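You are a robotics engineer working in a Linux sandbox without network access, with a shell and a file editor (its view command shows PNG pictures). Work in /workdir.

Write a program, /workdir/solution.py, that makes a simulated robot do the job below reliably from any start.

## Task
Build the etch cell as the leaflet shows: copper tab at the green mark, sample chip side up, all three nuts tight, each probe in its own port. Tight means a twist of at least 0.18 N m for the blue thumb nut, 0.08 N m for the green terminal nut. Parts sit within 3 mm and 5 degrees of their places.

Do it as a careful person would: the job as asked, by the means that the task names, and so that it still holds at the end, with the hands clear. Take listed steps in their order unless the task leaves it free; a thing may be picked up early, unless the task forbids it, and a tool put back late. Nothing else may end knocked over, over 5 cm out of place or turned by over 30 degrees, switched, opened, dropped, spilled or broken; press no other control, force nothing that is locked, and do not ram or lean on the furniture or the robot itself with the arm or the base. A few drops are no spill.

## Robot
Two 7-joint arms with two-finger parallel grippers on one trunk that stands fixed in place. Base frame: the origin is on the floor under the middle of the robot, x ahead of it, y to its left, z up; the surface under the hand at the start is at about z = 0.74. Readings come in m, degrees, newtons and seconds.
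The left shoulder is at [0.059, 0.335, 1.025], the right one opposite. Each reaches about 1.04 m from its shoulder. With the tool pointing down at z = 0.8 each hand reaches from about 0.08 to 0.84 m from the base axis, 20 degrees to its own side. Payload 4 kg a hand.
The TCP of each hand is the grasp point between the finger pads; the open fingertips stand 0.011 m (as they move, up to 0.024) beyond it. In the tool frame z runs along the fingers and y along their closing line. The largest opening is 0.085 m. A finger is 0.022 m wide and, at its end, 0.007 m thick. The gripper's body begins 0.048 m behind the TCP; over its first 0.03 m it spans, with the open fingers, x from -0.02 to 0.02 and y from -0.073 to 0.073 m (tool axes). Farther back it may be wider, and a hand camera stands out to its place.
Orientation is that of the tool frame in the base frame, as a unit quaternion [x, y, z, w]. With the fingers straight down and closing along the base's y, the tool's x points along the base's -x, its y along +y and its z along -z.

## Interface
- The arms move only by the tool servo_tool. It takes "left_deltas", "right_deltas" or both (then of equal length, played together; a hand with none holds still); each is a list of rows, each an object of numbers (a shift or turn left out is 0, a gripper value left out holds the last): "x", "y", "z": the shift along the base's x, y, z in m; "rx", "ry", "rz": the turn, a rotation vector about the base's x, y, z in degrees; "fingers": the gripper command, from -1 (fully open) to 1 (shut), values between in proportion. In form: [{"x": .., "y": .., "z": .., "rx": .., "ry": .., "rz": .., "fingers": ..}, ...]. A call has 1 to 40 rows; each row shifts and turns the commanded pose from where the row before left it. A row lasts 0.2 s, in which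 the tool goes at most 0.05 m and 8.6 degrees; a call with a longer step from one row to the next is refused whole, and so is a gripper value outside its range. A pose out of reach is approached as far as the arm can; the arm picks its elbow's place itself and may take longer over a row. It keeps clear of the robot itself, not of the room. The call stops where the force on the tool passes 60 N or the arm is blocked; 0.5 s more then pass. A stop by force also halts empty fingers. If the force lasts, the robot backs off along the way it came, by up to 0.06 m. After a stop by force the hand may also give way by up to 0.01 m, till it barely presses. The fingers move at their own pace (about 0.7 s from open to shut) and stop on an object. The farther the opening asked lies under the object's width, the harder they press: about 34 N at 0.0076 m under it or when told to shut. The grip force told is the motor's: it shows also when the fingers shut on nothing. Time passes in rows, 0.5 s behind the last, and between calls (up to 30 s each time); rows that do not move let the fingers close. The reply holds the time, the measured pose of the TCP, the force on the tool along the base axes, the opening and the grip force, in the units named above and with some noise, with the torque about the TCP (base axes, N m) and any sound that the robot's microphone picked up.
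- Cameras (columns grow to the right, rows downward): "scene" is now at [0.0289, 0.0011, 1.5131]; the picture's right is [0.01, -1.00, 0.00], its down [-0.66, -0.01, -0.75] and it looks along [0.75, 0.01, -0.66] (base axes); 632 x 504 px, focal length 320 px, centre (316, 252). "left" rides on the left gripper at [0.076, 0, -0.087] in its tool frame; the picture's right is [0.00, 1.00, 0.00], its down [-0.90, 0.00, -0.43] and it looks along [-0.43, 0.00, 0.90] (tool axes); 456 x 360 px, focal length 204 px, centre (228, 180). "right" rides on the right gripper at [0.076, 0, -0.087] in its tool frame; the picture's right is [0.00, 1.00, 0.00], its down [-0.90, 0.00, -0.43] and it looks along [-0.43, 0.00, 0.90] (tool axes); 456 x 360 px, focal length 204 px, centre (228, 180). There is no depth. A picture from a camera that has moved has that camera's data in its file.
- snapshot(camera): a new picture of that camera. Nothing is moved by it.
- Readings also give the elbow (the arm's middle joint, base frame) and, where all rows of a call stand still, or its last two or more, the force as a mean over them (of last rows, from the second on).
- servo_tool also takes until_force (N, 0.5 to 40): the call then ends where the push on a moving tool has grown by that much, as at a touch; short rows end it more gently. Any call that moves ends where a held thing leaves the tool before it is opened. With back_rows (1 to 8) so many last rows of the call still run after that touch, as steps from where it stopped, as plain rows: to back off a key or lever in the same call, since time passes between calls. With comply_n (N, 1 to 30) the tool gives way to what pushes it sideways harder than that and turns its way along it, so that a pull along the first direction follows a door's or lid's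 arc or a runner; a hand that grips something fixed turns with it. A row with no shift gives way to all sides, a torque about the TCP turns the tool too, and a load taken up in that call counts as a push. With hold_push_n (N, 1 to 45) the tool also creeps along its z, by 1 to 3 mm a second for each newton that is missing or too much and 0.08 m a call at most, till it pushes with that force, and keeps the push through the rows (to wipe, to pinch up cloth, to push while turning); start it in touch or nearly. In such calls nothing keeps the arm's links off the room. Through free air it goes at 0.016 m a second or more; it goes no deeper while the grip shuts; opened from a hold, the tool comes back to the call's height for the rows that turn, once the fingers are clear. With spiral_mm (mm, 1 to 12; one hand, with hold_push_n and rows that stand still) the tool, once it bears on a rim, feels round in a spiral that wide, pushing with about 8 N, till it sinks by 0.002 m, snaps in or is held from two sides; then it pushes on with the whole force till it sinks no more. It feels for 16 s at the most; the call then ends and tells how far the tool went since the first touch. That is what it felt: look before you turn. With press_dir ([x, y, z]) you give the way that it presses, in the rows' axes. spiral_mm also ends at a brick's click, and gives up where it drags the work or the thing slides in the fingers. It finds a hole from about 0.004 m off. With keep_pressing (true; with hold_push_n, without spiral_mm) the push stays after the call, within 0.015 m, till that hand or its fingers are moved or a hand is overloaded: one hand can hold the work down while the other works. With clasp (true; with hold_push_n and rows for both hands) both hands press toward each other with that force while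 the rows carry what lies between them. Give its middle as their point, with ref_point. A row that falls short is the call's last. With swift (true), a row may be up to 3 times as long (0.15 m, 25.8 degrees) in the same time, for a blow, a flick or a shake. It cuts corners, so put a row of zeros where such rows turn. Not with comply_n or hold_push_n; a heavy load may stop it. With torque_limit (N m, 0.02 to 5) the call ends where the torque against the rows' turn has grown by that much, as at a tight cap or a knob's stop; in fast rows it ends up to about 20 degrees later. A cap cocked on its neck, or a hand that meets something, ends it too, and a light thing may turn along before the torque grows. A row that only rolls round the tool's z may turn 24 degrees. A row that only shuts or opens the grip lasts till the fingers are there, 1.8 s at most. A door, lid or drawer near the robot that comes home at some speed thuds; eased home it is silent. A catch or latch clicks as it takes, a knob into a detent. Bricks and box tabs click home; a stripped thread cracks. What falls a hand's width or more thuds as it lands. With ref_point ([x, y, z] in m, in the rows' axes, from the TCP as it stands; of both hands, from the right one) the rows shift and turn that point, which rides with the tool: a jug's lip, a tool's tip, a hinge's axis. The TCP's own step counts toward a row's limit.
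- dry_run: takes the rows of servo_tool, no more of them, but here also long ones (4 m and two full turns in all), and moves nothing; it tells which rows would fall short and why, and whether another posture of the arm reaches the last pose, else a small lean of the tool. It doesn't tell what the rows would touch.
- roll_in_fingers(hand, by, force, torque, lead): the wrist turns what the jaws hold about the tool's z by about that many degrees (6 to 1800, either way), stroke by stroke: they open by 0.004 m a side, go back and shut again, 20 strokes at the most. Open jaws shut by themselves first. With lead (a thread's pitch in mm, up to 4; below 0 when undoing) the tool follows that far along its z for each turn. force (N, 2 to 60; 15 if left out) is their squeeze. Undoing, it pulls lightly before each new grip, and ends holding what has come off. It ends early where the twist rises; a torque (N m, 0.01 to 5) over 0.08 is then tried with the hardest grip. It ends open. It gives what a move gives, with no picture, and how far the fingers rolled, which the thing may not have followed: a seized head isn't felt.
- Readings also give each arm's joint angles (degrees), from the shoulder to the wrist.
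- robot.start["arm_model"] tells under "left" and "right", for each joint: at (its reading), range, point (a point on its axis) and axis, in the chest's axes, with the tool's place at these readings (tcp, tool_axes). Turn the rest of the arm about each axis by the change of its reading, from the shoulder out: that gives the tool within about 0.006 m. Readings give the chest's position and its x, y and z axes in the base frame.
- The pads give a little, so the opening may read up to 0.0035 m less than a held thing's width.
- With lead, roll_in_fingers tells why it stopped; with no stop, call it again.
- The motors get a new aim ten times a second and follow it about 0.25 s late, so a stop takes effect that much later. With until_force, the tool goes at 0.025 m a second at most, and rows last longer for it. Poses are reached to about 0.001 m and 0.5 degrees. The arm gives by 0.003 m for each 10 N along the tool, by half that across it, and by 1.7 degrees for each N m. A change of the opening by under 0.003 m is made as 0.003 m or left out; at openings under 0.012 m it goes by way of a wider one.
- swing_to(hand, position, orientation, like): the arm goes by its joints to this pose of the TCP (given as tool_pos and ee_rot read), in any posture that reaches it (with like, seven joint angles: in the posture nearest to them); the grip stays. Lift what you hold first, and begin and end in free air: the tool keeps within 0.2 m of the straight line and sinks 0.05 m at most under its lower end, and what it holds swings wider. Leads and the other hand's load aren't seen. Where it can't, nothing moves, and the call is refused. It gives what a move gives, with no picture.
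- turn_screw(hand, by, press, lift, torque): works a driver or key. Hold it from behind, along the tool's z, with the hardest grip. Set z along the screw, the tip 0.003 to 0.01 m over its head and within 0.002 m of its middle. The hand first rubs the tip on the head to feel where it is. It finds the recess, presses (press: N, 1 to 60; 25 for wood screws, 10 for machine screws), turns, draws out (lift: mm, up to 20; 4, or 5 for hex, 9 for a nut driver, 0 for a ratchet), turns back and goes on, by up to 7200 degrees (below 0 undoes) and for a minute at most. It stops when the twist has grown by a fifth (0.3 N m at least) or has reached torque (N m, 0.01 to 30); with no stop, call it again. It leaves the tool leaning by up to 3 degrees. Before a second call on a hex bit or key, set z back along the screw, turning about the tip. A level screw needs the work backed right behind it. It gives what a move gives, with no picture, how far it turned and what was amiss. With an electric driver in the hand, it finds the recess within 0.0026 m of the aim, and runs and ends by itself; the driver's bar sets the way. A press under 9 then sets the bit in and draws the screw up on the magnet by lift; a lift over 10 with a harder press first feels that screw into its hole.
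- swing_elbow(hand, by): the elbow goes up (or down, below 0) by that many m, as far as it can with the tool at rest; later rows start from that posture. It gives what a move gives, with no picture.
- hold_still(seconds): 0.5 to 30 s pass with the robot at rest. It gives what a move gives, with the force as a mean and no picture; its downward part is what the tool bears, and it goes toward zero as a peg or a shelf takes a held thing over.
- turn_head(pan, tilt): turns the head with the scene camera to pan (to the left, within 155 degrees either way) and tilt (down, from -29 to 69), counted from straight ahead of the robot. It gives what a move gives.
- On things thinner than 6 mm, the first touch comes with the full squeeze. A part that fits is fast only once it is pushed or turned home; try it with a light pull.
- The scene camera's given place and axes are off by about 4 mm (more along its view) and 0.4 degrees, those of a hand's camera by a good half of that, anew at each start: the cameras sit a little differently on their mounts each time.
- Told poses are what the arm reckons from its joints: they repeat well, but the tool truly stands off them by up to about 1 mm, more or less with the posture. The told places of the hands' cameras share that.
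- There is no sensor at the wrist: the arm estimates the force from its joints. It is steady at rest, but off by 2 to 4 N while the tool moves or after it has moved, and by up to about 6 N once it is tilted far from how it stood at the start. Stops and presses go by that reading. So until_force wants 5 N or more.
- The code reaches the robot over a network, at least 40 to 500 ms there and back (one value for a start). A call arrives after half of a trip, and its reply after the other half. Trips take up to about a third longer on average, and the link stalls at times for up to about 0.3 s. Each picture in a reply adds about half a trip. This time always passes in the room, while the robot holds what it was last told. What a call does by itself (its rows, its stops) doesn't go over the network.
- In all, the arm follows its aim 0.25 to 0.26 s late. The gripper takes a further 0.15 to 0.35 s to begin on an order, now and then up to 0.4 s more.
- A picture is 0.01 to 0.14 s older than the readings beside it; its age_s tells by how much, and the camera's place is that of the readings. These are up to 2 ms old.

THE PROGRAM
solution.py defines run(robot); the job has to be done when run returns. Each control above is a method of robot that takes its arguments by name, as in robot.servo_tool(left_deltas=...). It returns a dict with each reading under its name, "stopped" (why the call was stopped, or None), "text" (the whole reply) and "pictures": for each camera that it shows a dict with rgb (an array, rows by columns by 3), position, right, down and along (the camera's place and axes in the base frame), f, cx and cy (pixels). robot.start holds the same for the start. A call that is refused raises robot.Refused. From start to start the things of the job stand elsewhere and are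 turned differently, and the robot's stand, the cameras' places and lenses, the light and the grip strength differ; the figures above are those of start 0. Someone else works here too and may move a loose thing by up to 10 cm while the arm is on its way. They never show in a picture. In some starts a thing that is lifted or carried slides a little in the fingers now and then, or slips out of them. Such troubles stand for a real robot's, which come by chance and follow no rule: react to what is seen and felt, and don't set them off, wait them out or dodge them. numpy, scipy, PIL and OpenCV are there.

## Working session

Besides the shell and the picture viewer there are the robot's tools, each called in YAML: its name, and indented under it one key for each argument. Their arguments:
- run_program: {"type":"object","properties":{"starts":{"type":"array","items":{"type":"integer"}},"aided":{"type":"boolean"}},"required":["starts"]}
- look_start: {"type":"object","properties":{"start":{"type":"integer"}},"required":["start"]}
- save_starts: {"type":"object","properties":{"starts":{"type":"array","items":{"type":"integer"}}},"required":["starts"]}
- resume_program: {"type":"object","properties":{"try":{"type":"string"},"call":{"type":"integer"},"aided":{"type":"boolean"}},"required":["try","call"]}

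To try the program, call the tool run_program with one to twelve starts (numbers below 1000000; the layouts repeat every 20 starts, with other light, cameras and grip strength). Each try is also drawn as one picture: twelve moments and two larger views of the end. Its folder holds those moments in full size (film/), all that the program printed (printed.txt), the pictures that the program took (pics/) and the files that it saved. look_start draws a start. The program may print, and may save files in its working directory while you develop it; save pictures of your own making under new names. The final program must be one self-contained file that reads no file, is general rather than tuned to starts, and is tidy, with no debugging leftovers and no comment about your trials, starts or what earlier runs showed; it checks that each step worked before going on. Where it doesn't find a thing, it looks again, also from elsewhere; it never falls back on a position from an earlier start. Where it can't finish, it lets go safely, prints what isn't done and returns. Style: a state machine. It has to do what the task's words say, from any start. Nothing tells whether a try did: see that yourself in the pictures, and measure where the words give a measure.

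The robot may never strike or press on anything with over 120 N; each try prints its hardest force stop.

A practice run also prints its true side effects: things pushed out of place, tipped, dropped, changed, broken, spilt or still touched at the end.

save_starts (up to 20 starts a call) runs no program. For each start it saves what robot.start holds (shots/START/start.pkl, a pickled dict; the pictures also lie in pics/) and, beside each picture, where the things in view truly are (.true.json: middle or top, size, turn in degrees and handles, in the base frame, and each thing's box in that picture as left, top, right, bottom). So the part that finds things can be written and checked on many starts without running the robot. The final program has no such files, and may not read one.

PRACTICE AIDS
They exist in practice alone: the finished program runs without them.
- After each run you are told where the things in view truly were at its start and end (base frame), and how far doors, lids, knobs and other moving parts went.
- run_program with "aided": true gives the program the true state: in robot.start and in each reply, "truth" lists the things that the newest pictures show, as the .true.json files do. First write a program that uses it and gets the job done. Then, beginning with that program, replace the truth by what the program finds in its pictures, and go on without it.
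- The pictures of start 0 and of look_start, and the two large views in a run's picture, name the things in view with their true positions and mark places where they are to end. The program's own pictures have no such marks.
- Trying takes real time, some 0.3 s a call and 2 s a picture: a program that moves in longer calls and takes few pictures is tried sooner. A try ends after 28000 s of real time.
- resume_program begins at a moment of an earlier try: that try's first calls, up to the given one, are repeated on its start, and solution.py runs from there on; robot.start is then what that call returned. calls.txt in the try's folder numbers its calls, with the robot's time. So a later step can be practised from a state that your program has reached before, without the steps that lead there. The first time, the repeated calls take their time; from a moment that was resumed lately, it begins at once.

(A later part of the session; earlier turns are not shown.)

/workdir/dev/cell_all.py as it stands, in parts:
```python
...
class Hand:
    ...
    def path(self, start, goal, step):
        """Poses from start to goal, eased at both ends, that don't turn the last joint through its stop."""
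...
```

View /workdir/pics/a.png

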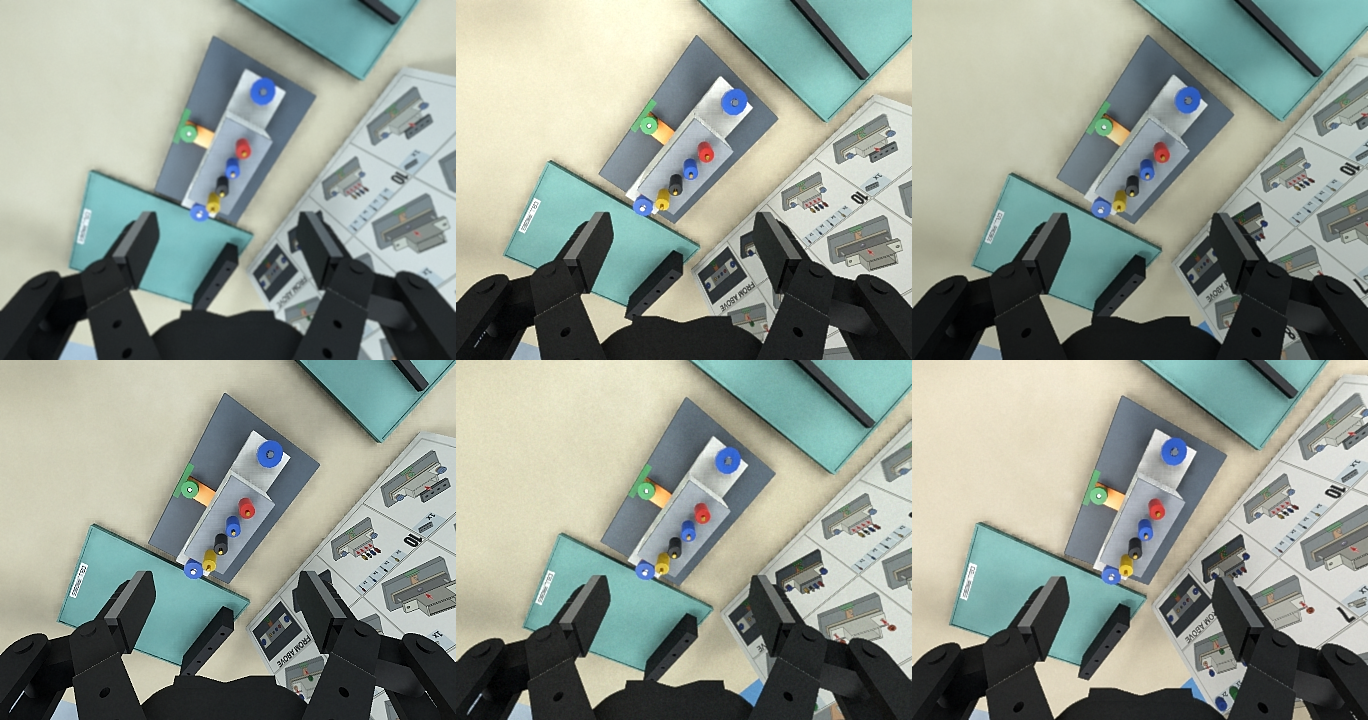

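run_program:
  starts: [301,326,349,378,390,412,420,445,474,499,517,523]
  aided: false

```text
start 301: the program ran to its end; ended at 2696 s after 986 calls; force stops 0; side effects: none; picture: runs/039_start301/film.png
truly, at the start (base frame, m): etch cell base middle [0.667, -0.029, 0.779], turned -89.0 degrees; copper contact plate middle [0.576, 0.301, 0.765], turned -98.0 degrees; beige sample plate middle [0.672, 0.235, 0.761], turned -90.0 degrees; purple chip sample middle [0.525, 0.155, 0.753], turned -90.0 degrees; black seal plate middle [0.75, 0.235, 0.758], turned -90.0 degrees; white cell body middle [0.685, -0.295, 0.775], turned -90.0 degrees; orange spacer ring middle [0.608, -0.341, 0.75], turned 25.0 degrees; orange spacer ring middle [0.58, -0.394, 0.75], turned -122.0 degrees; grey cell lid middle [0.595, -0.233, 0.756], turned -90.0 degrees; red counter electrode middle [0.762, -0.317, 0.787], turned -90.0 degrees; blue reference electrode middle [0.762, -0.229, 0.787], turned -90.0 degrees; black heat probe middle [0.762, -0.361, 0.787], turned -90.0 degrees; yellow gas tube middle [0.762, -0.273, 0.787], turned -90.0 degrees; blue thumb nut middle [0.535, -0.323, 0.756], turned 90.0 degrees; blue thumb nut middle [0.535, -0.381, 0.756], turned 90.0 degrees; green terminal nut middle [0.466, 0.357, 0.75], turned 79.0 degrees
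truly, at the end (base frame, m): etch cell base middle [0.667, -0.028, 0.779], turned -90.0 degrees; copper contact plate middle [0.643, -0.028, 0.77], turned -90.0 degrees; beige sample plate middle [0.667, -0.028, 0.771], turned -90.0 degrees; white cell body middle [0.667, -0.028, 0.808], turned -90.0 degrees; grey cell lid middle [0.667, -0.028, 0.838], turned -90.0 degrees; blue thumb nut middle [0.666, 0.058, 0.806], turned 114.0 degrees; blue thumb nut middle [0.667, -0.114, 0.806], turned 93.0 degrees; green terminal nut middle [0.611, -0.029, 0.774], turned 156.0 degrees; probe parts board middle [0.64, -0.295, 0.767], turned -90.0 degrees; plate parts board middle [0.64, 0.235, 0.748], turned -90.0 degrees
blue thumb nut: it does not get tight
The etch cell is built.

start 326: the program ran to its end; ended at 2299 s after 1109 calls; force stops 0; side effects: none; picture: runs/039_start326/film.png
truly, at the start (base frame, m): etch cell base middle [0.668, -0.092, 0.779], turned -90.0 degrees; copper contact plate middle [0.553, 0.298, 0.761], turned 98.0 degrees; beige sample plate middle [0.672, 0.185, 0.761], turned -90.0 degrees; purple chip sample middle [0.525, 0.105, 0.753], turned -90.0 degrees; black seal plate middle [0.75, 0.185, 0.758], turned -90.0 degrees; white cell body middle [0.685, -0.345, 0.775], turned -90.0 degrees; orange spacer ring middle [0.6, -0.373, 0.75], turned -90.0 degrees; orange spacer ring middle [0.6, -0.429, 0.75], turned -90.0 degrees; grey cell lid middle [0.595, -0.283, 0.756], turned -90.0 degrees; red counter electrode middle [0.762, -0.367, 0.787], turned -90.0 degrees; blue reference electrode middle [0.762, -0.279, 0.787], turned -90.0 degrees; black heat probe middle [0.762, -0.411, 0.787], turned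 -90.0 degrees; yellow gas tube middle [0.762, -0.323, 0.787], turned -90.0 degrees; blue thumb nut middle [0.515, -0.336, 0.756], turned 99.0 degrees; blue thumb nut middle [0.613, -0.527, 0.748], turned -94.0 degrees; green terminal nut middle [0.813, 0.155, 0.75], turned 78.0 degrees
truly, at the end (base frame, m): etch cell base middle [0.668, -0.092, 0.779], turned -90.0 degrees; copper contact plate middle [0.644, -0.092, 0.77], turned -90.0 degrees; beige sample plate middle [0.668, -0.092, 0.771], turned -90.0 degrees; white cell body middle [0.668, -0.093, 0.808], turned -90.0 degrees; grey cell lid middle [0.668, -0.093, 0.838], turned -90.0 degrees; blue thumb nut middle [0.668, -0.006, 0.806], turned 111.0 degrees; blue thumb nut middle [0.669, -0.178, 0.806], turned 66.0 degrees; green terminal nut middle [0.612, -0.092, 0.774], turned 159.0 degrees; probe parts board middle [0.64, -0.345, 0.767], turned -90.0 degrees
blue thumb nut: it is no longer where it was seen
green terminal nut: the right hand did not get where it was sent: stopped in row 6 (right hand): the held thing left the tool; the commanded pose is now the measured one
green terminal nut: looking for it
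green terminal nut: the right hand did not get where it was sent: stopped in row 6 (right hand): the held thing left the tool; the commanded pose is now the measured one
grey lid: it is no longer where it was seen
grey lid: looking for it
The etch cell is built.

start 349: the program ran to its end; ended at 2170 s after 957 calls; force stops 0; side effects: none; picture: runs/039_start349/film.png
truly, at the start (base frame, m): etch cell base middle [0.65, -0.071, 0.779], turned -89.0 degrees; copper contact plate middle [0.523, 0.217, 0.76], turned 0.0 degrees; beige sample plate middle [0.667, 0.233, 0.761], turned -86.0 degrees; purple chip sample middle [0.525, 0.144, 0.753], turned -86.0 degrees; black seal plate middle [0.745, 0.238, 0.758], turned -86.0 degrees; white cell body middle [0.685, -0.345, 0.775], turned -90.0 degrees; orange spacer ring middle [0.599, -0.382, 0.75], turned 55.0 degrees; grey cell lid middle [0.595, -0.283, 0.756], turned -90.0 degrees; red counter electrode middle [0.762, -0.367, 0.787], turned -90.0 degrees; blue reference electrode middle [0.762, -0.279, 0.787], turned -90.0 degrees; black heat probe middle [0.762, -0.411, 0.787], turned -90.0 degrees; yellow gas tube middle [0.762, -0.323, 0.787], turned -90.0 degrees; blue thumb nut middle [0.535, -0.373, 0.756], turned 90.0 degrees; blue thumb nut middle [0.535, -0.431, 0.756], turned 90.0 degrees; green terminal nut middle [0.515, 0.303, 0.756], turned 94.0 degrees; probe parts board middle [0.64, -0.345, 0.767], turned -90.0 degrees
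truly, at the end (base frame, m): etch cell base middle [0.65, -0.071, 0.779], turned -89.0 degrees; copper contact plate middle [0.626, -0.071, 0.77], turned -89.0 degrees; beige sample plate middle [0.65, -0.071, 0.771], turned -89.0 degrees; white cell body middle [0.649, -0.071, 0.808], turned -89.0 degrees; orange spacer ring middle [0.651, -0.157, 0.795], turned 103.0 degrees; grey cell lid middle [0.649, -0.071, 0.838], turned -89.0 degrees; blue thumb nut middle [0.648, 0.015, 0.806], turned 116.0 degrees; blue thumb nut middle [0.651, -0.157, 0.806], turned 101.0 degrees; green terminal nut middle [0.594, -0.072, 0.774], turned -11.0 degrees; probe parts board middle [0.64, -0.345, 0.767], turned -90.0 degrees; plate parts board middle [0.635, 0.231, 0.748], turned -86.0 degrees
green terminal nut: it is not seen in its seat
The etch cell is built.

start 378: the program ran to its end; ended at 2320 s after 945 calls; force stops 0; side effects: none; picture: runs/039_start378/film.png
truly, at the start (base frame, m): etch cell base middle [0.646, 0.068, 0.779], turned -93.0 degrees; copper contact plate middle [0.571, 0.335, 0.765], turned -90.0 degrees; beige sample plate middle [0.672, 0.335, 0.761], turned -90.0 degrees; purple chip sample middle [0.525, 0.255, 0.753], turned -90.0 degrees; black seal plate middle [0.75, 0.335, 0.758], turned -90.0 degrees; white cell body middle [0.685, -0.195, 0.775], turned -90.0 degrees; orange spacer ring middle [0.607, -0.233, 0.75], turned -176.0 degrees; orange spacer ring middle [0.521, -0.169, 0.75], turned 57.0 degrees; grey cell lid middle [0.595, -0.133, 0.756], turned -90.0 degrees; red counter electrode middle [0.762, -0.217, 0.787], turned -90.0 degrees; blue reference electrode middle [0.762, -0.129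, 0.787], turned -90.0 degrees; black heat probe middle [0.762, -0.261, 0.787], turned -90.0 degrees; yellow gas tube middle [0.762, -0.173, 0.787], turned -90.0 degrees; blue thumb nut middle [0.536, -0.287, 0.756], turned 22.0 degrees; blue thumb nut middle [0.464, -0.315, 0.752], turned -12.0 degrees; green terminal nut middle [0.466, 0.399, 0.75], turned -78.0 degrees
truly, at the end (base frame, m): etch cell base middle [0.646, 0.068, 0.779], turned -93.0 degrees; copper contact plate middle [0.621, 0.069, 0.77], turned -93.0 degrees; beige sample plate middle [0.646, 0.069, 0.771], turned -92.0 degrees; purple chip sample middle [0.646, 0.069, 0.771], turned -91.0 degrees; black seal plate middle [0.646, 0.068, 0.778], turned -93.0 degrees; white cell body middle [0.646, 0.068, 0.808], turned -93.0 degrees; grey cell lid middle [0.646, 0.068, 0.838], turned -93.0 degrees; blue thumb nut middle [0.65, 0.154, 0.806], turned 57.0 degrees; blue thumb nut middle [0.642, -0.018, 0.806], turned -46.0 degrees; green terminal nut middle [0.589, 0.071, 0.774], turned 169.0 degrees; plate parts board middle [0.64, 0.335, 0.748], turned -90.0 degrees
The etch cell is built.

start 390: the program ran to its end; ended at 2248 s after 913 calls; force stops 0; side effects: none; picture: runs/039_start390/film.png
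truly, at the start (base frame, m): etch cell base middle [0.687, -0.033, 0.779], turned -85.0 degrees; copper contact plate middle [0.483, 0.213, 0.76], turned 0.0 degrees; beige sample plate middle [0.672, 0.235, 0.761], turned -90.0 degrees; purple chip sample middle [0.525, 0.155, 0.753], turned -90.0 degrees; black seal plate middle [0.75, 0.235, 0.758], turned -90.0 degrees; white cell body middle [0.685, -0.295, 0.775], turned -90.0 degrees; orange spacer ring middle [0.76, -0.394, 0.75], turned 8.0 degrees; orange spacer ring middle [0.534, -0.24, 0.75], turned -158.0 degrees; grey cell lid middle [0.595, -0.233, 0.756], turned -90.0 degrees; red counter electrode middle [0.762, -0.317, 0.787], turned -90.0 degrees; blue reference electrode middle [0.762, -0.229, 0.787], turned -90.0 degrees; black heat probe middle [0.762, -0.361, 0.787], turned -90.0 degrees; yellow gas tube middle [0.762, -0.273, 0.787], turned -90.0 degrees; blue thumb nut middle [0.594, -0.329, 0.756], turned 46.0 degrees; blue thumb nut middle [0.507, -0.371, 0.756], turned -142.0 degrees; green terminal nut middle [0.493, 0.384, 0.75], turned -171.0 degrees
truly, at the end (base frame, m): etch cell base middle [0.687, -0.033, 0.779], turned -85.0 degrees; copper contact plate middle [0.664, -0.036, 0.77], turned -85.0 degrees; beige sample plate middle [0.687, -0.033, 0.771], turned -85.0 degrees; black seal plate middle [0.688, -0.033, 0.778], turned -85.0 degrees; white cell body middle [0.687, -0.034, 0.808], turned -85.0 degrees; orange spacer ring middle [0.695, -0.119, 0.795], turned 8.0 degrees; orange spacer ring middle [0.68, 0.052, 0.795], turned -158.0 degrees; grey cell lid middle [0.687, -0.034, 0.838], turned -85.0 degrees; red counter electrode middle [0.684, -0.001, 0.839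], turned -60.0 degrees; blue reference electrode middle [0.686, -0.023, 0.839], turned -60.0 degrees; black heat probe middle [0.688, -0.046, 0.839], turned -60.0 degrees; yellow gas tube middle [0.69, -0.068, 0.839], turned -75.0 degrees; blue thumb nut middle [0.68, 0.052, 0.806], turned 68.0 degrees; blue thumb nut middle [0.695, -0.119, 0.806], turned -139.0 degrees; green terminal nut middle [0.632, -0.039, 0.774], turned 113.0 degrees; probe parts board middle [0.64, -0.295, 0.767], turned -90.0 degrees
The etch cell is built.

start 412: the program ran to its end; ended at 2121 s after 985 calls; force stops 0; side effects: none; picture: runs/039_start412/film.png
truly, at the start (base frame, m): etch cell base middle [0.66, -0.034, 0.779], turned -86.0 degrees; copper contact plate middle [0.571, 0.235, 0.765], turned -90.0 degrees; beige sample plate middle [0.672, 0.235, 0.761], turned -90.0 degrees; purple chip sample middle [0.525, 0.155, 0.753], turned -90.0 degrees; black seal plate middle [0.75, 0.235, 0.758], turned -90.0 degrees; white cell body middle [0.685, -0.295, 0.775], turned -90.0 degrees; orange spacer ring middle [0.67, -0.428, 0.742], turned -124.0 degrees; orange spacer ring middle [0.541, -0.248, 0.75], turned 79.0 degrees; grey cell lid middle [0.595, -0.233, 0.756], turned -90.0 degrees; red counter electrode middle [0.762, -0.317, 0.787], turned -90.0 degrees; blue reference electrode middle [0.762, -0.229, 0.787], turned -90.0 degrees; black heat probe middle [0.762, -0.361, 0.787], turned -90.0 degrees; yellow gas tube middle [0.762, -0.273, 0.787], turned -90.0 degrees; blue thumb nut middle [0.506, -0.335, 0.756], turned -87.0 degrees; blue thumb nut middle [0.484, -0.423, 0.75], turned -86.0 degrees; green terminal nut middle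 [0.464, 0.339, 0.75], turned 99.0 degrees
truly, at the end (base frame, m): etch cell base middle [0.66, -0.034, 0.779], turned -86.0 degrees; copper contact plate middle [0.636, -0.036, 0.77], turned -86.0 degrees; beige sample plate middle [0.66, -0.034, 0.771], turned -86.0 degrees; black seal plate middle [0.661, -0.034, 0.778], turned -86.0 degrees; white cell body middle [0.661, -0.034, 0.808], turned -86.0 degrees; orange spacer ring middle [0.666, -0.12, 0.795], turned -124.0 degrees; grey cell lid middle [0.66, -0.034, 0.838], turned -86.0 degrees; red counter electrode middle [0.658, 0.0, 0.839], turned -45.0 degrees; blue reference electrode middle [0.66, -0.023, 0.839], turned -45.0 degrees; black heat probe middle [0.661, -0.046, 0.839], turned -15.0 degrees; yellow gas tube middle [0.663, -0.068, 0.839], turned -31.0 degrees; blue thumb nut middle [0.654, 0.052, 0.806], turned -61.0 degrees; blue thumb nut middle [0.666, -0.12, 0.806], turned -31.0 degrees; green terminal nut middle [0.604, -0.038, 0.774], turned -96.0 degrees; probe parts board middle [0.64, -0.295, 0.767], turned -90.0 degrees; plate parts board middle [0.64, 0.235, 0.748], turned -90.0 degrees
The etch cell is built.

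start 420: the program ran to its end; ended at 2046 s after 953 calls; force stops 0; side effects: none; picture: runs/039_start420/film.png
truly, at the start (base frame, m): etch cell base middle [0.64, -0.029, 0.779], turned -91.0 degrees; copper contact plate middle [0.571, 0.235, 0.765], turned -90.0 degrees; beige sample plate middle [0.672, 0.235, 0.761], turned -90.0 degrees; purple chip sample middle [0.525, 0.155, 0.753], turned -90.0 degrees; black seal plate middle [0.75, 0.235, 0.758], turned -90.0 degrees; white cell body middle [0.685, -0.295, 0.775], turned -90.0 degrees; orange spacer ring middle [0.597, -0.332, 0.75], turned -105.0 degrees; orange spacer ring middle [0.6, -0.379, 0.75], turned -90.0 degrees; grey cell lid middle [0.595, -0.233, 0.756], turned -90.0 degrees; red counter electrode middle [0.762, -0.317, 0.787], turned -90.0 degrees; blue reference electrode middle [0.762, -0.229, 0.787], turned -90.0 degrees; black heat probe middle [0.762, -0.361, 0.787], turned -90.0 degrees; yellow gas tube middle [0.762, -0.273, 0.787], turned -90.0 degrees; blue thumb nut middle [0.507, -0.273, 0.756], turned 14.0 degrees; blue thumb nut middle [0.535, -0.381, 0.756], turned 90.0 degrees; green terminal nut middle [0.48, 0.326, 0.75], turned -164.0 degrees
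truly, at the end (base frame, m): etch cell base middle [0.64, -0.029, 0.779], turned -91.0 degrees; copper contact plate middle [0.616, -0.03, 0.77], turned -91.0 degrees; beige sample plate middle [0.64, -0.029, 0.771], turned -90.0 degrees; black seal plate middle [0.64, -0.029, 0.778], turned -91.0 degrees; white cell body middle [0.64, -0.03, 0.808], turned -91.0 degrees; orange spacer ring middle [0.641, 0.057, 0.795], turned -90.0 degrees; orange spacer ring middle [0.639, -0.115, 0.795], turned -61.0 degrees; grey cell lid middle [0.64, -0.029, 0.838], turned -91.0 degrees; blue thumb nut middle [0.641, 0.057, 0.806], turned -12.0 degrees; blue thumb nut middle [0.639, -0.115, 0.806], turned 74.0 degrees; green terminal nut middle [0.584, -0.029, 0.774], turned 178.0 degrees; probe parts board middle [0.64, -0.295, 0.767], turned -90.0 degrees; plate parts board middle [0.64, 0.235, 0.748], turned -90.0 degrees
blue thumb nut: the right hand did not get where it was sent: stopped in row 18 (right hand): the held thing left the tool; the commanded pose is now the measured one
blue thumb nut: the right hand did not get where it was sent: stopped in row 12 (right hand): the held thing left the tool; the commanded pose is now the measured one
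blue thumb nut: looking for it
The etch cell is built.

start 445: the program ran to its end; ended at 2025 s after 911 calls; force stops 0; side effects: none; picture: runs/039_start445/film.png
truly, at the start (base frame, m): etch cell base middle [0.644, -0.023, 0.779], turned -95.0 degrees; copper contact plate middle [0.567, 0.264, 0.765], turned -87.0 degrees; beige sample plate middle [0.668, 0.269, 0.761], turned -87.0 degrees; purple chip sample middle [0.525, 0.182, 0.753], turned -87.0 degrees; black seal plate middle [0.746, 0.273, 0.758], turned -87.0 degrees; white cell body middle [0.685, -0.295, 0.775], turned -90.0 degrees; orange spacer ring middle [0.574, -0.312, 0.75], turned -8.0 degrees; orange spacer ring middle [0.6, -0.397, 0.75], turned -21.0 degrees; grey cell lid middle [0.595, -0.233, 0.756], turned -90.0 degrees; red counter electrode middle [0.762, -0.317, 0.787], turned -90.0 degrees; blue reference electrode middle [0.762, -0.229, 0.787], turned -90.0 degrees; black heat probe middle [0.762, -0.361, 0.787], turned -90.0 degrees; yellow gas tube middle [0.762, -0.273, 0.787], turned -90.0 degrees; blue thumb nut middle [0.48, -0.363, 0.75], turned -111.0 degrees; blue thumb nut middle [0.535, -0.381, 0.756], turned 90.0 degrees; green terminal nut middle [0.517, 0.342, 0.756], turned 93.0 degrees
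truly, at the end (base frame, m): etch cell base middle [0.643, -0.023, 0.779], turned -95.0 degrees; copper contact plate middle [0.619, -0.02, 0.77], turned -95.0 degrees; beige sample plate middle [0.643, -0.023, 0.771], turned -95.0 degrees; white cell body middle [0.644, -0.022, 0.808], turned -95.0 degrees; orange spacer ring middle [0.651, 0.062, 0.795], turned -8.0 degrees; orange spacer ring middle [0.636, -0.108, 0.795], turned 175.0 degrees; grey cell lid middle [0.644, -0.022, 0.838], turned -96.0 degrees; red counter electrode middle [0.648, 0.012, 0.839], turned -45.0 degrees; blue reference electrode middle [0.646, -0.011, 0.839], turned -45.0 degrees; black heat probe middle [0.643, -0.034, 0.839], turned -15.0 degrees; yellow gas tube middle [0.641, -0.056, 0.839], turned -31.0 degrees; blue thumb nut middle [0.651, 0.063, 0.806], turned -93.0 degrees; blue thumb nut middle [0.635, -0.109, 0.806], turned 99.0 degrees; green terminal nut middle [0.587, -0.017, 0.774], turned -13.0 degrees; probe parts board middle [0.64, -0.295, 0.767], turned -90.0 degrees; plate parts board middle [0.636, 0.267, 0.748], turned -87.0 degrees
orange ring: the right hand did not get where it was sent: stopped in row 12 (right hand): the held thing left the tool; the commanded pose is now the measured one
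orange ring: looking for it
The etch cell is built.

start 474: the program ran to its end; ended at 2074 s after 909 calls; force stops 0; side effects: none; picture: runs/039_start474/film.png
truly, at the start (base frame, m): etch cell base middle [0.636, -0.068, 0.779], turned -91.0 degrees; copper contact plate middle [0.568, 0.216, 0.765], turned -94.0 degrees; beige sample plate middle [0.668, 0.209, 0.761], turned -94.0 degrees; purple chip sample middle [0.516, 0.14, 0.753], turned -94.0 degrees; black seal plate middle [0.746, 0.203, 0.758], turned -94.0 degrees; white cell body middle [0.685, -0.345, 0.775], turned -90.0 degrees; orange spacer ring middle [0.532, -0.287, 0.75], turned 45.0 degrees; orange spacer ring middle [0.618, -0.402, 0.75], turned -117.0 degrees; grey cell lid middle [0.595, -0.283, 0.756], turned -90.0 degrees; red counter electrode middle [0.762, -0.367, 0.787], turned -90.0 degrees; blue reference electrode middle [0.762, -0.279, 0.787], turned -90.0 degrees; black heat probe middle [0.762, -0.411, 0.787], turned -90.0 degrees; yellow gas tube middle [0.762, -0.323, 0.787], turned -90.0 degrees; blue thumb nut middle [0.479, -0.311, 0.75], turned 87.0 degrees; blue thumb nut middle [0.557, -0.434, 0.756], turned -154.0 degrees; green terminal nut middle [0.528, 0.299, 0.756], turned 86.0 degrees
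truly, at the end (base frame, m): etch cell base middle [0.635, -0.068, 0.779], turned -91.0 degrees; copper contact plate middle [0.611, -0.068, 0.77], turned -91.0 degrees; beige sample plate middle [0.636, -0.068, 0.771], turned -91.0 degrees; white cell body middle [0.635, -0.069, 0.808], turned -91.0 degrees; orange spacer ring middle [0.636, 0.018, 0.795], turned 60.0 degrees; orange spacer ring middle [0.635, -0.154, 0.795], turned -87.0 degrees; grey cell lid middle [0.635, -0.069, 0.838], turned -91.0 degrees; blue thumb nut middle [0.636, 0.018, 0.806], turned 59.0 degrees; blue thumb nut middle [0.635, -0.154, 0.806], turned -140.0 degrees; green terminal nut middle [0.579, -0.068, 0.774], turned -20.0 degrees; probe parts board middle [0.64, -0.345, 0.767], turned -90.0 degrees; plate parts board middle [0.636, 0.211, 0.748], turned -94.0 degrees
white cell body: it is no longer where it was seen
white cell body: looking for it
The etch cell is built.

start 499: the program ran to its end; ended at 2249 s after 917 calls; force stops 0; side effects: none; picture: runs/039_start499/film.png
truly, at the start (base frame, m): etch cell base middle [0.634, -0.037, 0.779], turned -94.0 degrees; copper contact plate middle [0.571, 0.235, 0.765], turned -90.0 degrees; beige sample plate middle [0.672, 0.235, 0.761], turned -90.0 degrees; purple chip sample middle [0.525, 0.155, 0.753], turned -90.0 degrees; black seal plate middle [0.75, 0.235, 0.758], turned -90.0 degrees; white cell body middle [0.685, -0.295, 0.775], turned -90.0 degrees; orange spacer ring middle [0.577, -0.326, 0.75], turned -66.0 degrees; orange spacer ring middle [0.536, -0.26, 0.75], turned 127.0 degrees; grey cell lid middle [0.595, -0.233, 0.756], turned -90.0 degrees; red counter electrode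 middle [0.762, -0.317, 0.787], turned -90.0 degrees; blue reference electrode middle [0.762, -0.229, 0.787], turned -90.0 degrees; black heat probe middle [0.762, -0.361, 0.787], turned -90.0 degrees; yellow gas tube middle [0.762, -0.273, 0.787], turned -90.0 degrees; blue thumb nut middle [0.535, -0.323, 0.756], turned 90.0 degrees; blue thumb nut middle [0.519, -0.379, 0.756], turned 31.0 degrees; green terminal nut middle [0.48, 0.265, 0.748], turned 158.0 degrees
truly, at the end (base frame, m): etch cell base middle [0.634, -0.037, 0.779], turned -94.0 degrees; copper contact plate middle [0.609, -0.035, 0.77], turned -94.0 degrees; beige sample plate middle [0.634, -0.037, 0.771], turned -94.0 degrees; black seal plate middle [0.633, -0.037, 0.778], turned -94.0 degrees; white cell body middle [0.634, -0.037, 0.808], turned -94.0 degrees; orange spacer ring middle [0.639, 0.048, 0.795], turned 172.0 degrees; grey cell lid middle [0.634, -0.038, 0.838], turned -94.0 degrees; red counter electrode middle [0.637, -0.004, 0.839], turned -31.0 degrees; blue reference electrode middle [0.635, -0.027, 0.839], turned -31.0 degrees; black heat probe middle [0.633, -0.05, 0.839], turned -14.0 degrees; yellow gas tube middle [0.632, -0.072, 0.839], turned -31.0 degrees; blue thumb nut middle [0.639, 0.049, 0.806], turned 107.0 degrees; blue thumb nut middle [0.628, -0.123, 0.806], turned 39.0 degrees; green terminal nut middle [0.577, -0.033, 0.774], turned 112.0 degrees; probe parts board middle [0.64, -0.295, 0.767], turned -90.0 degrees; plate parts board middle [0.64, 0.235, 0.748], turned -90.0 degrees
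The etch cell is built.

start 517: the program ran to its end; ended at 1950 s after 886 calls; force stops 0; side effects: none; picture: runs/039_start517/film.png
truly, at the start (base frame, m): etch cell base middle [0.659, 0.072, 0.779], turned -85.0 degrees; copper contact plate middle [0.571, 0.349, 0.765], turned -91.0 degrees; beige sample plate middle [0.672, 0.346, 0.761], turned -91.0 degrees; purple chip sample middle [0.523, 0.27, 0.753], turned -91.0 degrees; black seal plate middle [0.75, 0.344, 0.758], turned -91.0 degrees; white cell body middle [0.685, -0.195, 0.775], turned -90.0 degrees; orange spacer ring middle [0.764, -0.292, 0.75], turned -132.0 degrees; orange spacer ring middle [0.627, -0.218, 0.75], turned -40.0 degrees; grey cell lid middle [0.595, -0.133, 0.756], turned -90.0 degrees; red counter electrode middle [0.762, -0.217, 0.787], turned -90.0 degrees; blue reference electrode middle [0.762, -0.129, 0.787], turned -90.0 degrees; black heat probe middle [0.762, -0.261, 0.787], turned -90.0 degrees; yellow gas tube middle [0.762, -0.173, 0.787], turned -90.0 degrees; blue thumb nut middle [0.517, -0.194, 0.756], turned -176.0 degrees; blue thumb nut middle [0.535, -0.281, 0.756], turned 90.0 degrees; green terminal nut middle [0.527, 0.43, 0.756], turned 89.0 degrees
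truly, at the end (base frame, m): etch cell base middle [0.659, 0.072, 0.779], turned -85.0 degrees; copper contact plate middle [0.635, 0.07, 0.77], turned -85.0 degrees; beige sample plate middle [0.659, 0.072, 0.771], turned -85.0 degrees; white cell body middle [0.659, 0.073, 0.808], turned -85.0 degrees; orange spacer ring middle [0.667, -0.013, 0.795], turned -132.0 degrees; grey cell lid middle [0.659, 0.072, 0.838], turned -85.0 degrees; red counter electrode middle [0.656, 0.106, 0.839], turned -75.0 degrees; blue reference electrode middle [0.658, 0.083, 0.839], turned -74.0 degrees; black heat probe middle [0.66, 0.061, 0.839], turned -74.0 degrees; yellow gas tube middle [0.662, 0.038, 0.839], turned -75.0 degrees; blue thumb nut middle [0.651, 0.158, 0.806], turned -164.0 degrees; blue thumb nut middle [0.667, -0.013, 0.806], turned 111.0 degrees; green terminal nut middle [0.603, 0.067, 0.774], turned -28.0 degrees; plate parts board middle [0.64, 0.347, 0.748], turned -91.0 degrees
green terminal nut: looking for it
The etch cell is built.

start 523: the program ran to its end; ended at 2024 s after 940 calls; force stops 0; side effects: none; picture: runs/039_start523/film.png
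truly, at the start (base frame, m): etch cell base middle [0.654, -0.038, 0.779], turned -90.0 degrees; copper contact plate middle [0.572, 0.272, 0.765], turned -93.0 degrees; beige sample plate middle [0.673, 0.266, 0.761], turned -93.0 degrees; purple chip sample middle [0.521, 0.195, 0.753], turned -93.0 degrees; black seal plate middle [0.75, 0.262, 0.758], turned -93.0 degrees; white cell body middle [0.685, -0.295, 0.775], turned -90.0 degrees; orange spacer ring middle [0.487, -0.427, 0.742], turned -122.0 degrees; orange spacer ring middle [0.615, -0.367, 0.75], turned 125.0 degrees; grey cell lid middle [0.595, -0.233, 0.756], turned -90.0 degrees; red counter electrode middle [0.762, -0.317, 0.787], turned -90.0 degrees; blue reference electrode middle [0.762, -0.229, 0.787], turned -90.0 degrees; black heat probe middle [0.762, -0.361, 0.787], turned -90.0 degrees; yellow gas tube middle [0.762, -0.273, 0.787], turned -90.0 degrees; blue thumb nut middle [0.526, -0.276, 0.756], turned 67.0 degrees; blue thumb nut middle [0.535, -0.381, 0.756], turned 90.0 degrees; green terminal nut middle [0.531, 0.355, 0.756], turned 87.0 degrees
truly, at the end (base frame, m): etch cell base middle [0.654, -0.038, 0.779], turned -90.0 degrees; copper contact plate middle [0.63, -0.038, 0.77], turned -90.0 degrees; beige sample plate middle [0.655, -0.038, 0.771], turned -90.0 degrees; white cell body middle [0.654, -0.038, 0.808], turned -90.0 degrees; orange spacer ring middle [0.654, -0.124, 0.795], turned -93.0 degrees; orange spacer ring middle [0.655, 0.047, 0.795], turned 155.0 degrees; grey cell lid middle [0.655, -0.039, 0.838], turned -90.0 degrees; red counter electrode middle [0.655, -0.005, 0.839], turned -45.0 degrees; blue reference electrode middle [0.655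, -0.027, 0.839], turned -45.0 degrees; black heat probe middle [0.655, -0.05, 0.839], turned -14.0 degrees; yellow gas tube middle [0.655, -0.073, 0.839], turned -45.0 degrees; blue thumb nut middle [0.655, 0.048, 0.806], turned 93.0 degrees; blue thumb nut middle [0.654, -0.124, 0.806], turned 95.0 degrees; green terminal nut middle [0.598, -0.038, 0.774], turned -20.0 degrees; probe parts board middle [0.64, -0.295, 0.767], turned -90.0 degrees; plate parts board middle [0.641, 0.268, 0.748], turned -93.0 degrees
white cell body: the right hand did not get where it was sent: stopped in row 6 (right hand): the held thing left the tool; the commanded pose is now the measured one
blue thumb nut: it is no longer where it was seen
blue thumb nut: looking for it
The etch cell is built.
```

```bash
cd /workdir; python3 - <<'E'
from PIL import Image, ImageDraw
import os
ims=[]
S=(301,326,349,378,390,412,420,445,474,499,517,523)
W,H=342,270
o=Image.new('RGB',(W*4,H*3))
for i,s in enumerate(S):
    d=f'runs/039_start{s}/pics'
    fs=sorted([f for f in os.listdir(d) if f.endswith('.png')],key=lambda f:int(f.split('_')[0]))
    im=Image.open(os.path.join(d,fs[-1])).convert('RGB').crop((110,30,350,240)).resize((W,H),Image.LANCZOS)
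    ImageDraw.Draw(im).text((4,4),f'{s} {fs[-1]}',fill=(255,0,0))
    o.paste(im,((i%4)*W,(i//4)*H))
o.save('pics/a.png')
E
grep -n -i roll_in runs/039_start301/calls.txt | cut -c1-330
```

```text
410:410 787.0 s roll_in_fingers
413:413 849.4 s roll_in_fingers
416:416 912.0 s roll_in_fingers
419:419 929.6 s roll_in_fingers
422:422 997.6 s roll_in_fingers
425:425 1047.0 s roll_in_fingers
428:428 1063.1 s roll_in_fingers
471:471 1186.1 s roll_in_fingers
474:474 1245.0 s roll_in_fingers
477:477 1313.5 s roll_in_fingers
480:480 1334.7 s roll_in_fingers
483:483 1398.4 s roll_in_fingers
486:486 1475.5 s roll_in_fingers
504:504 1517.0 s roll_in_fingers
507:507 1534.1 s roll_in_fingers
580:580 1682.5 s roll_in_fingers
595:595 1731.0 s roll_in_fingers
600:600 1748.7 s roll_in_fingers
607:607 1772.7 s roll_in_fingers
616:616 1812.6 s roll_in_fingers
631:631 1854.9 s roll_in_fingers
638:638 1884.0 s roll_in_fingers
645:645 1907.2 s roll_in_fingers
650:650 1925.6 s roll_in_fingers
659:659 1951.0 s roll_in_fingers
670:670 1990.5 s roll_in_fingers
677:677 2019.1 s roll_in_fingers
688:688 2056.8 s roll_in_fingers
699:699 2095.9 s roll_in_fingers
706:706 2113.9 s roll_in_fingers
713:713 2134.1 s roll_in_fingers
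730:730 2200.5 s roll_in_fingers
739:739 2228.3 s roll_in_fingers
748:748 2258.7 s roll_in_fingers
753:753 2276.2 s roll_in_fingers
762:762 2307.6 s roll_in_fingers
765:765 2322.5 s roll_in_fingers
```

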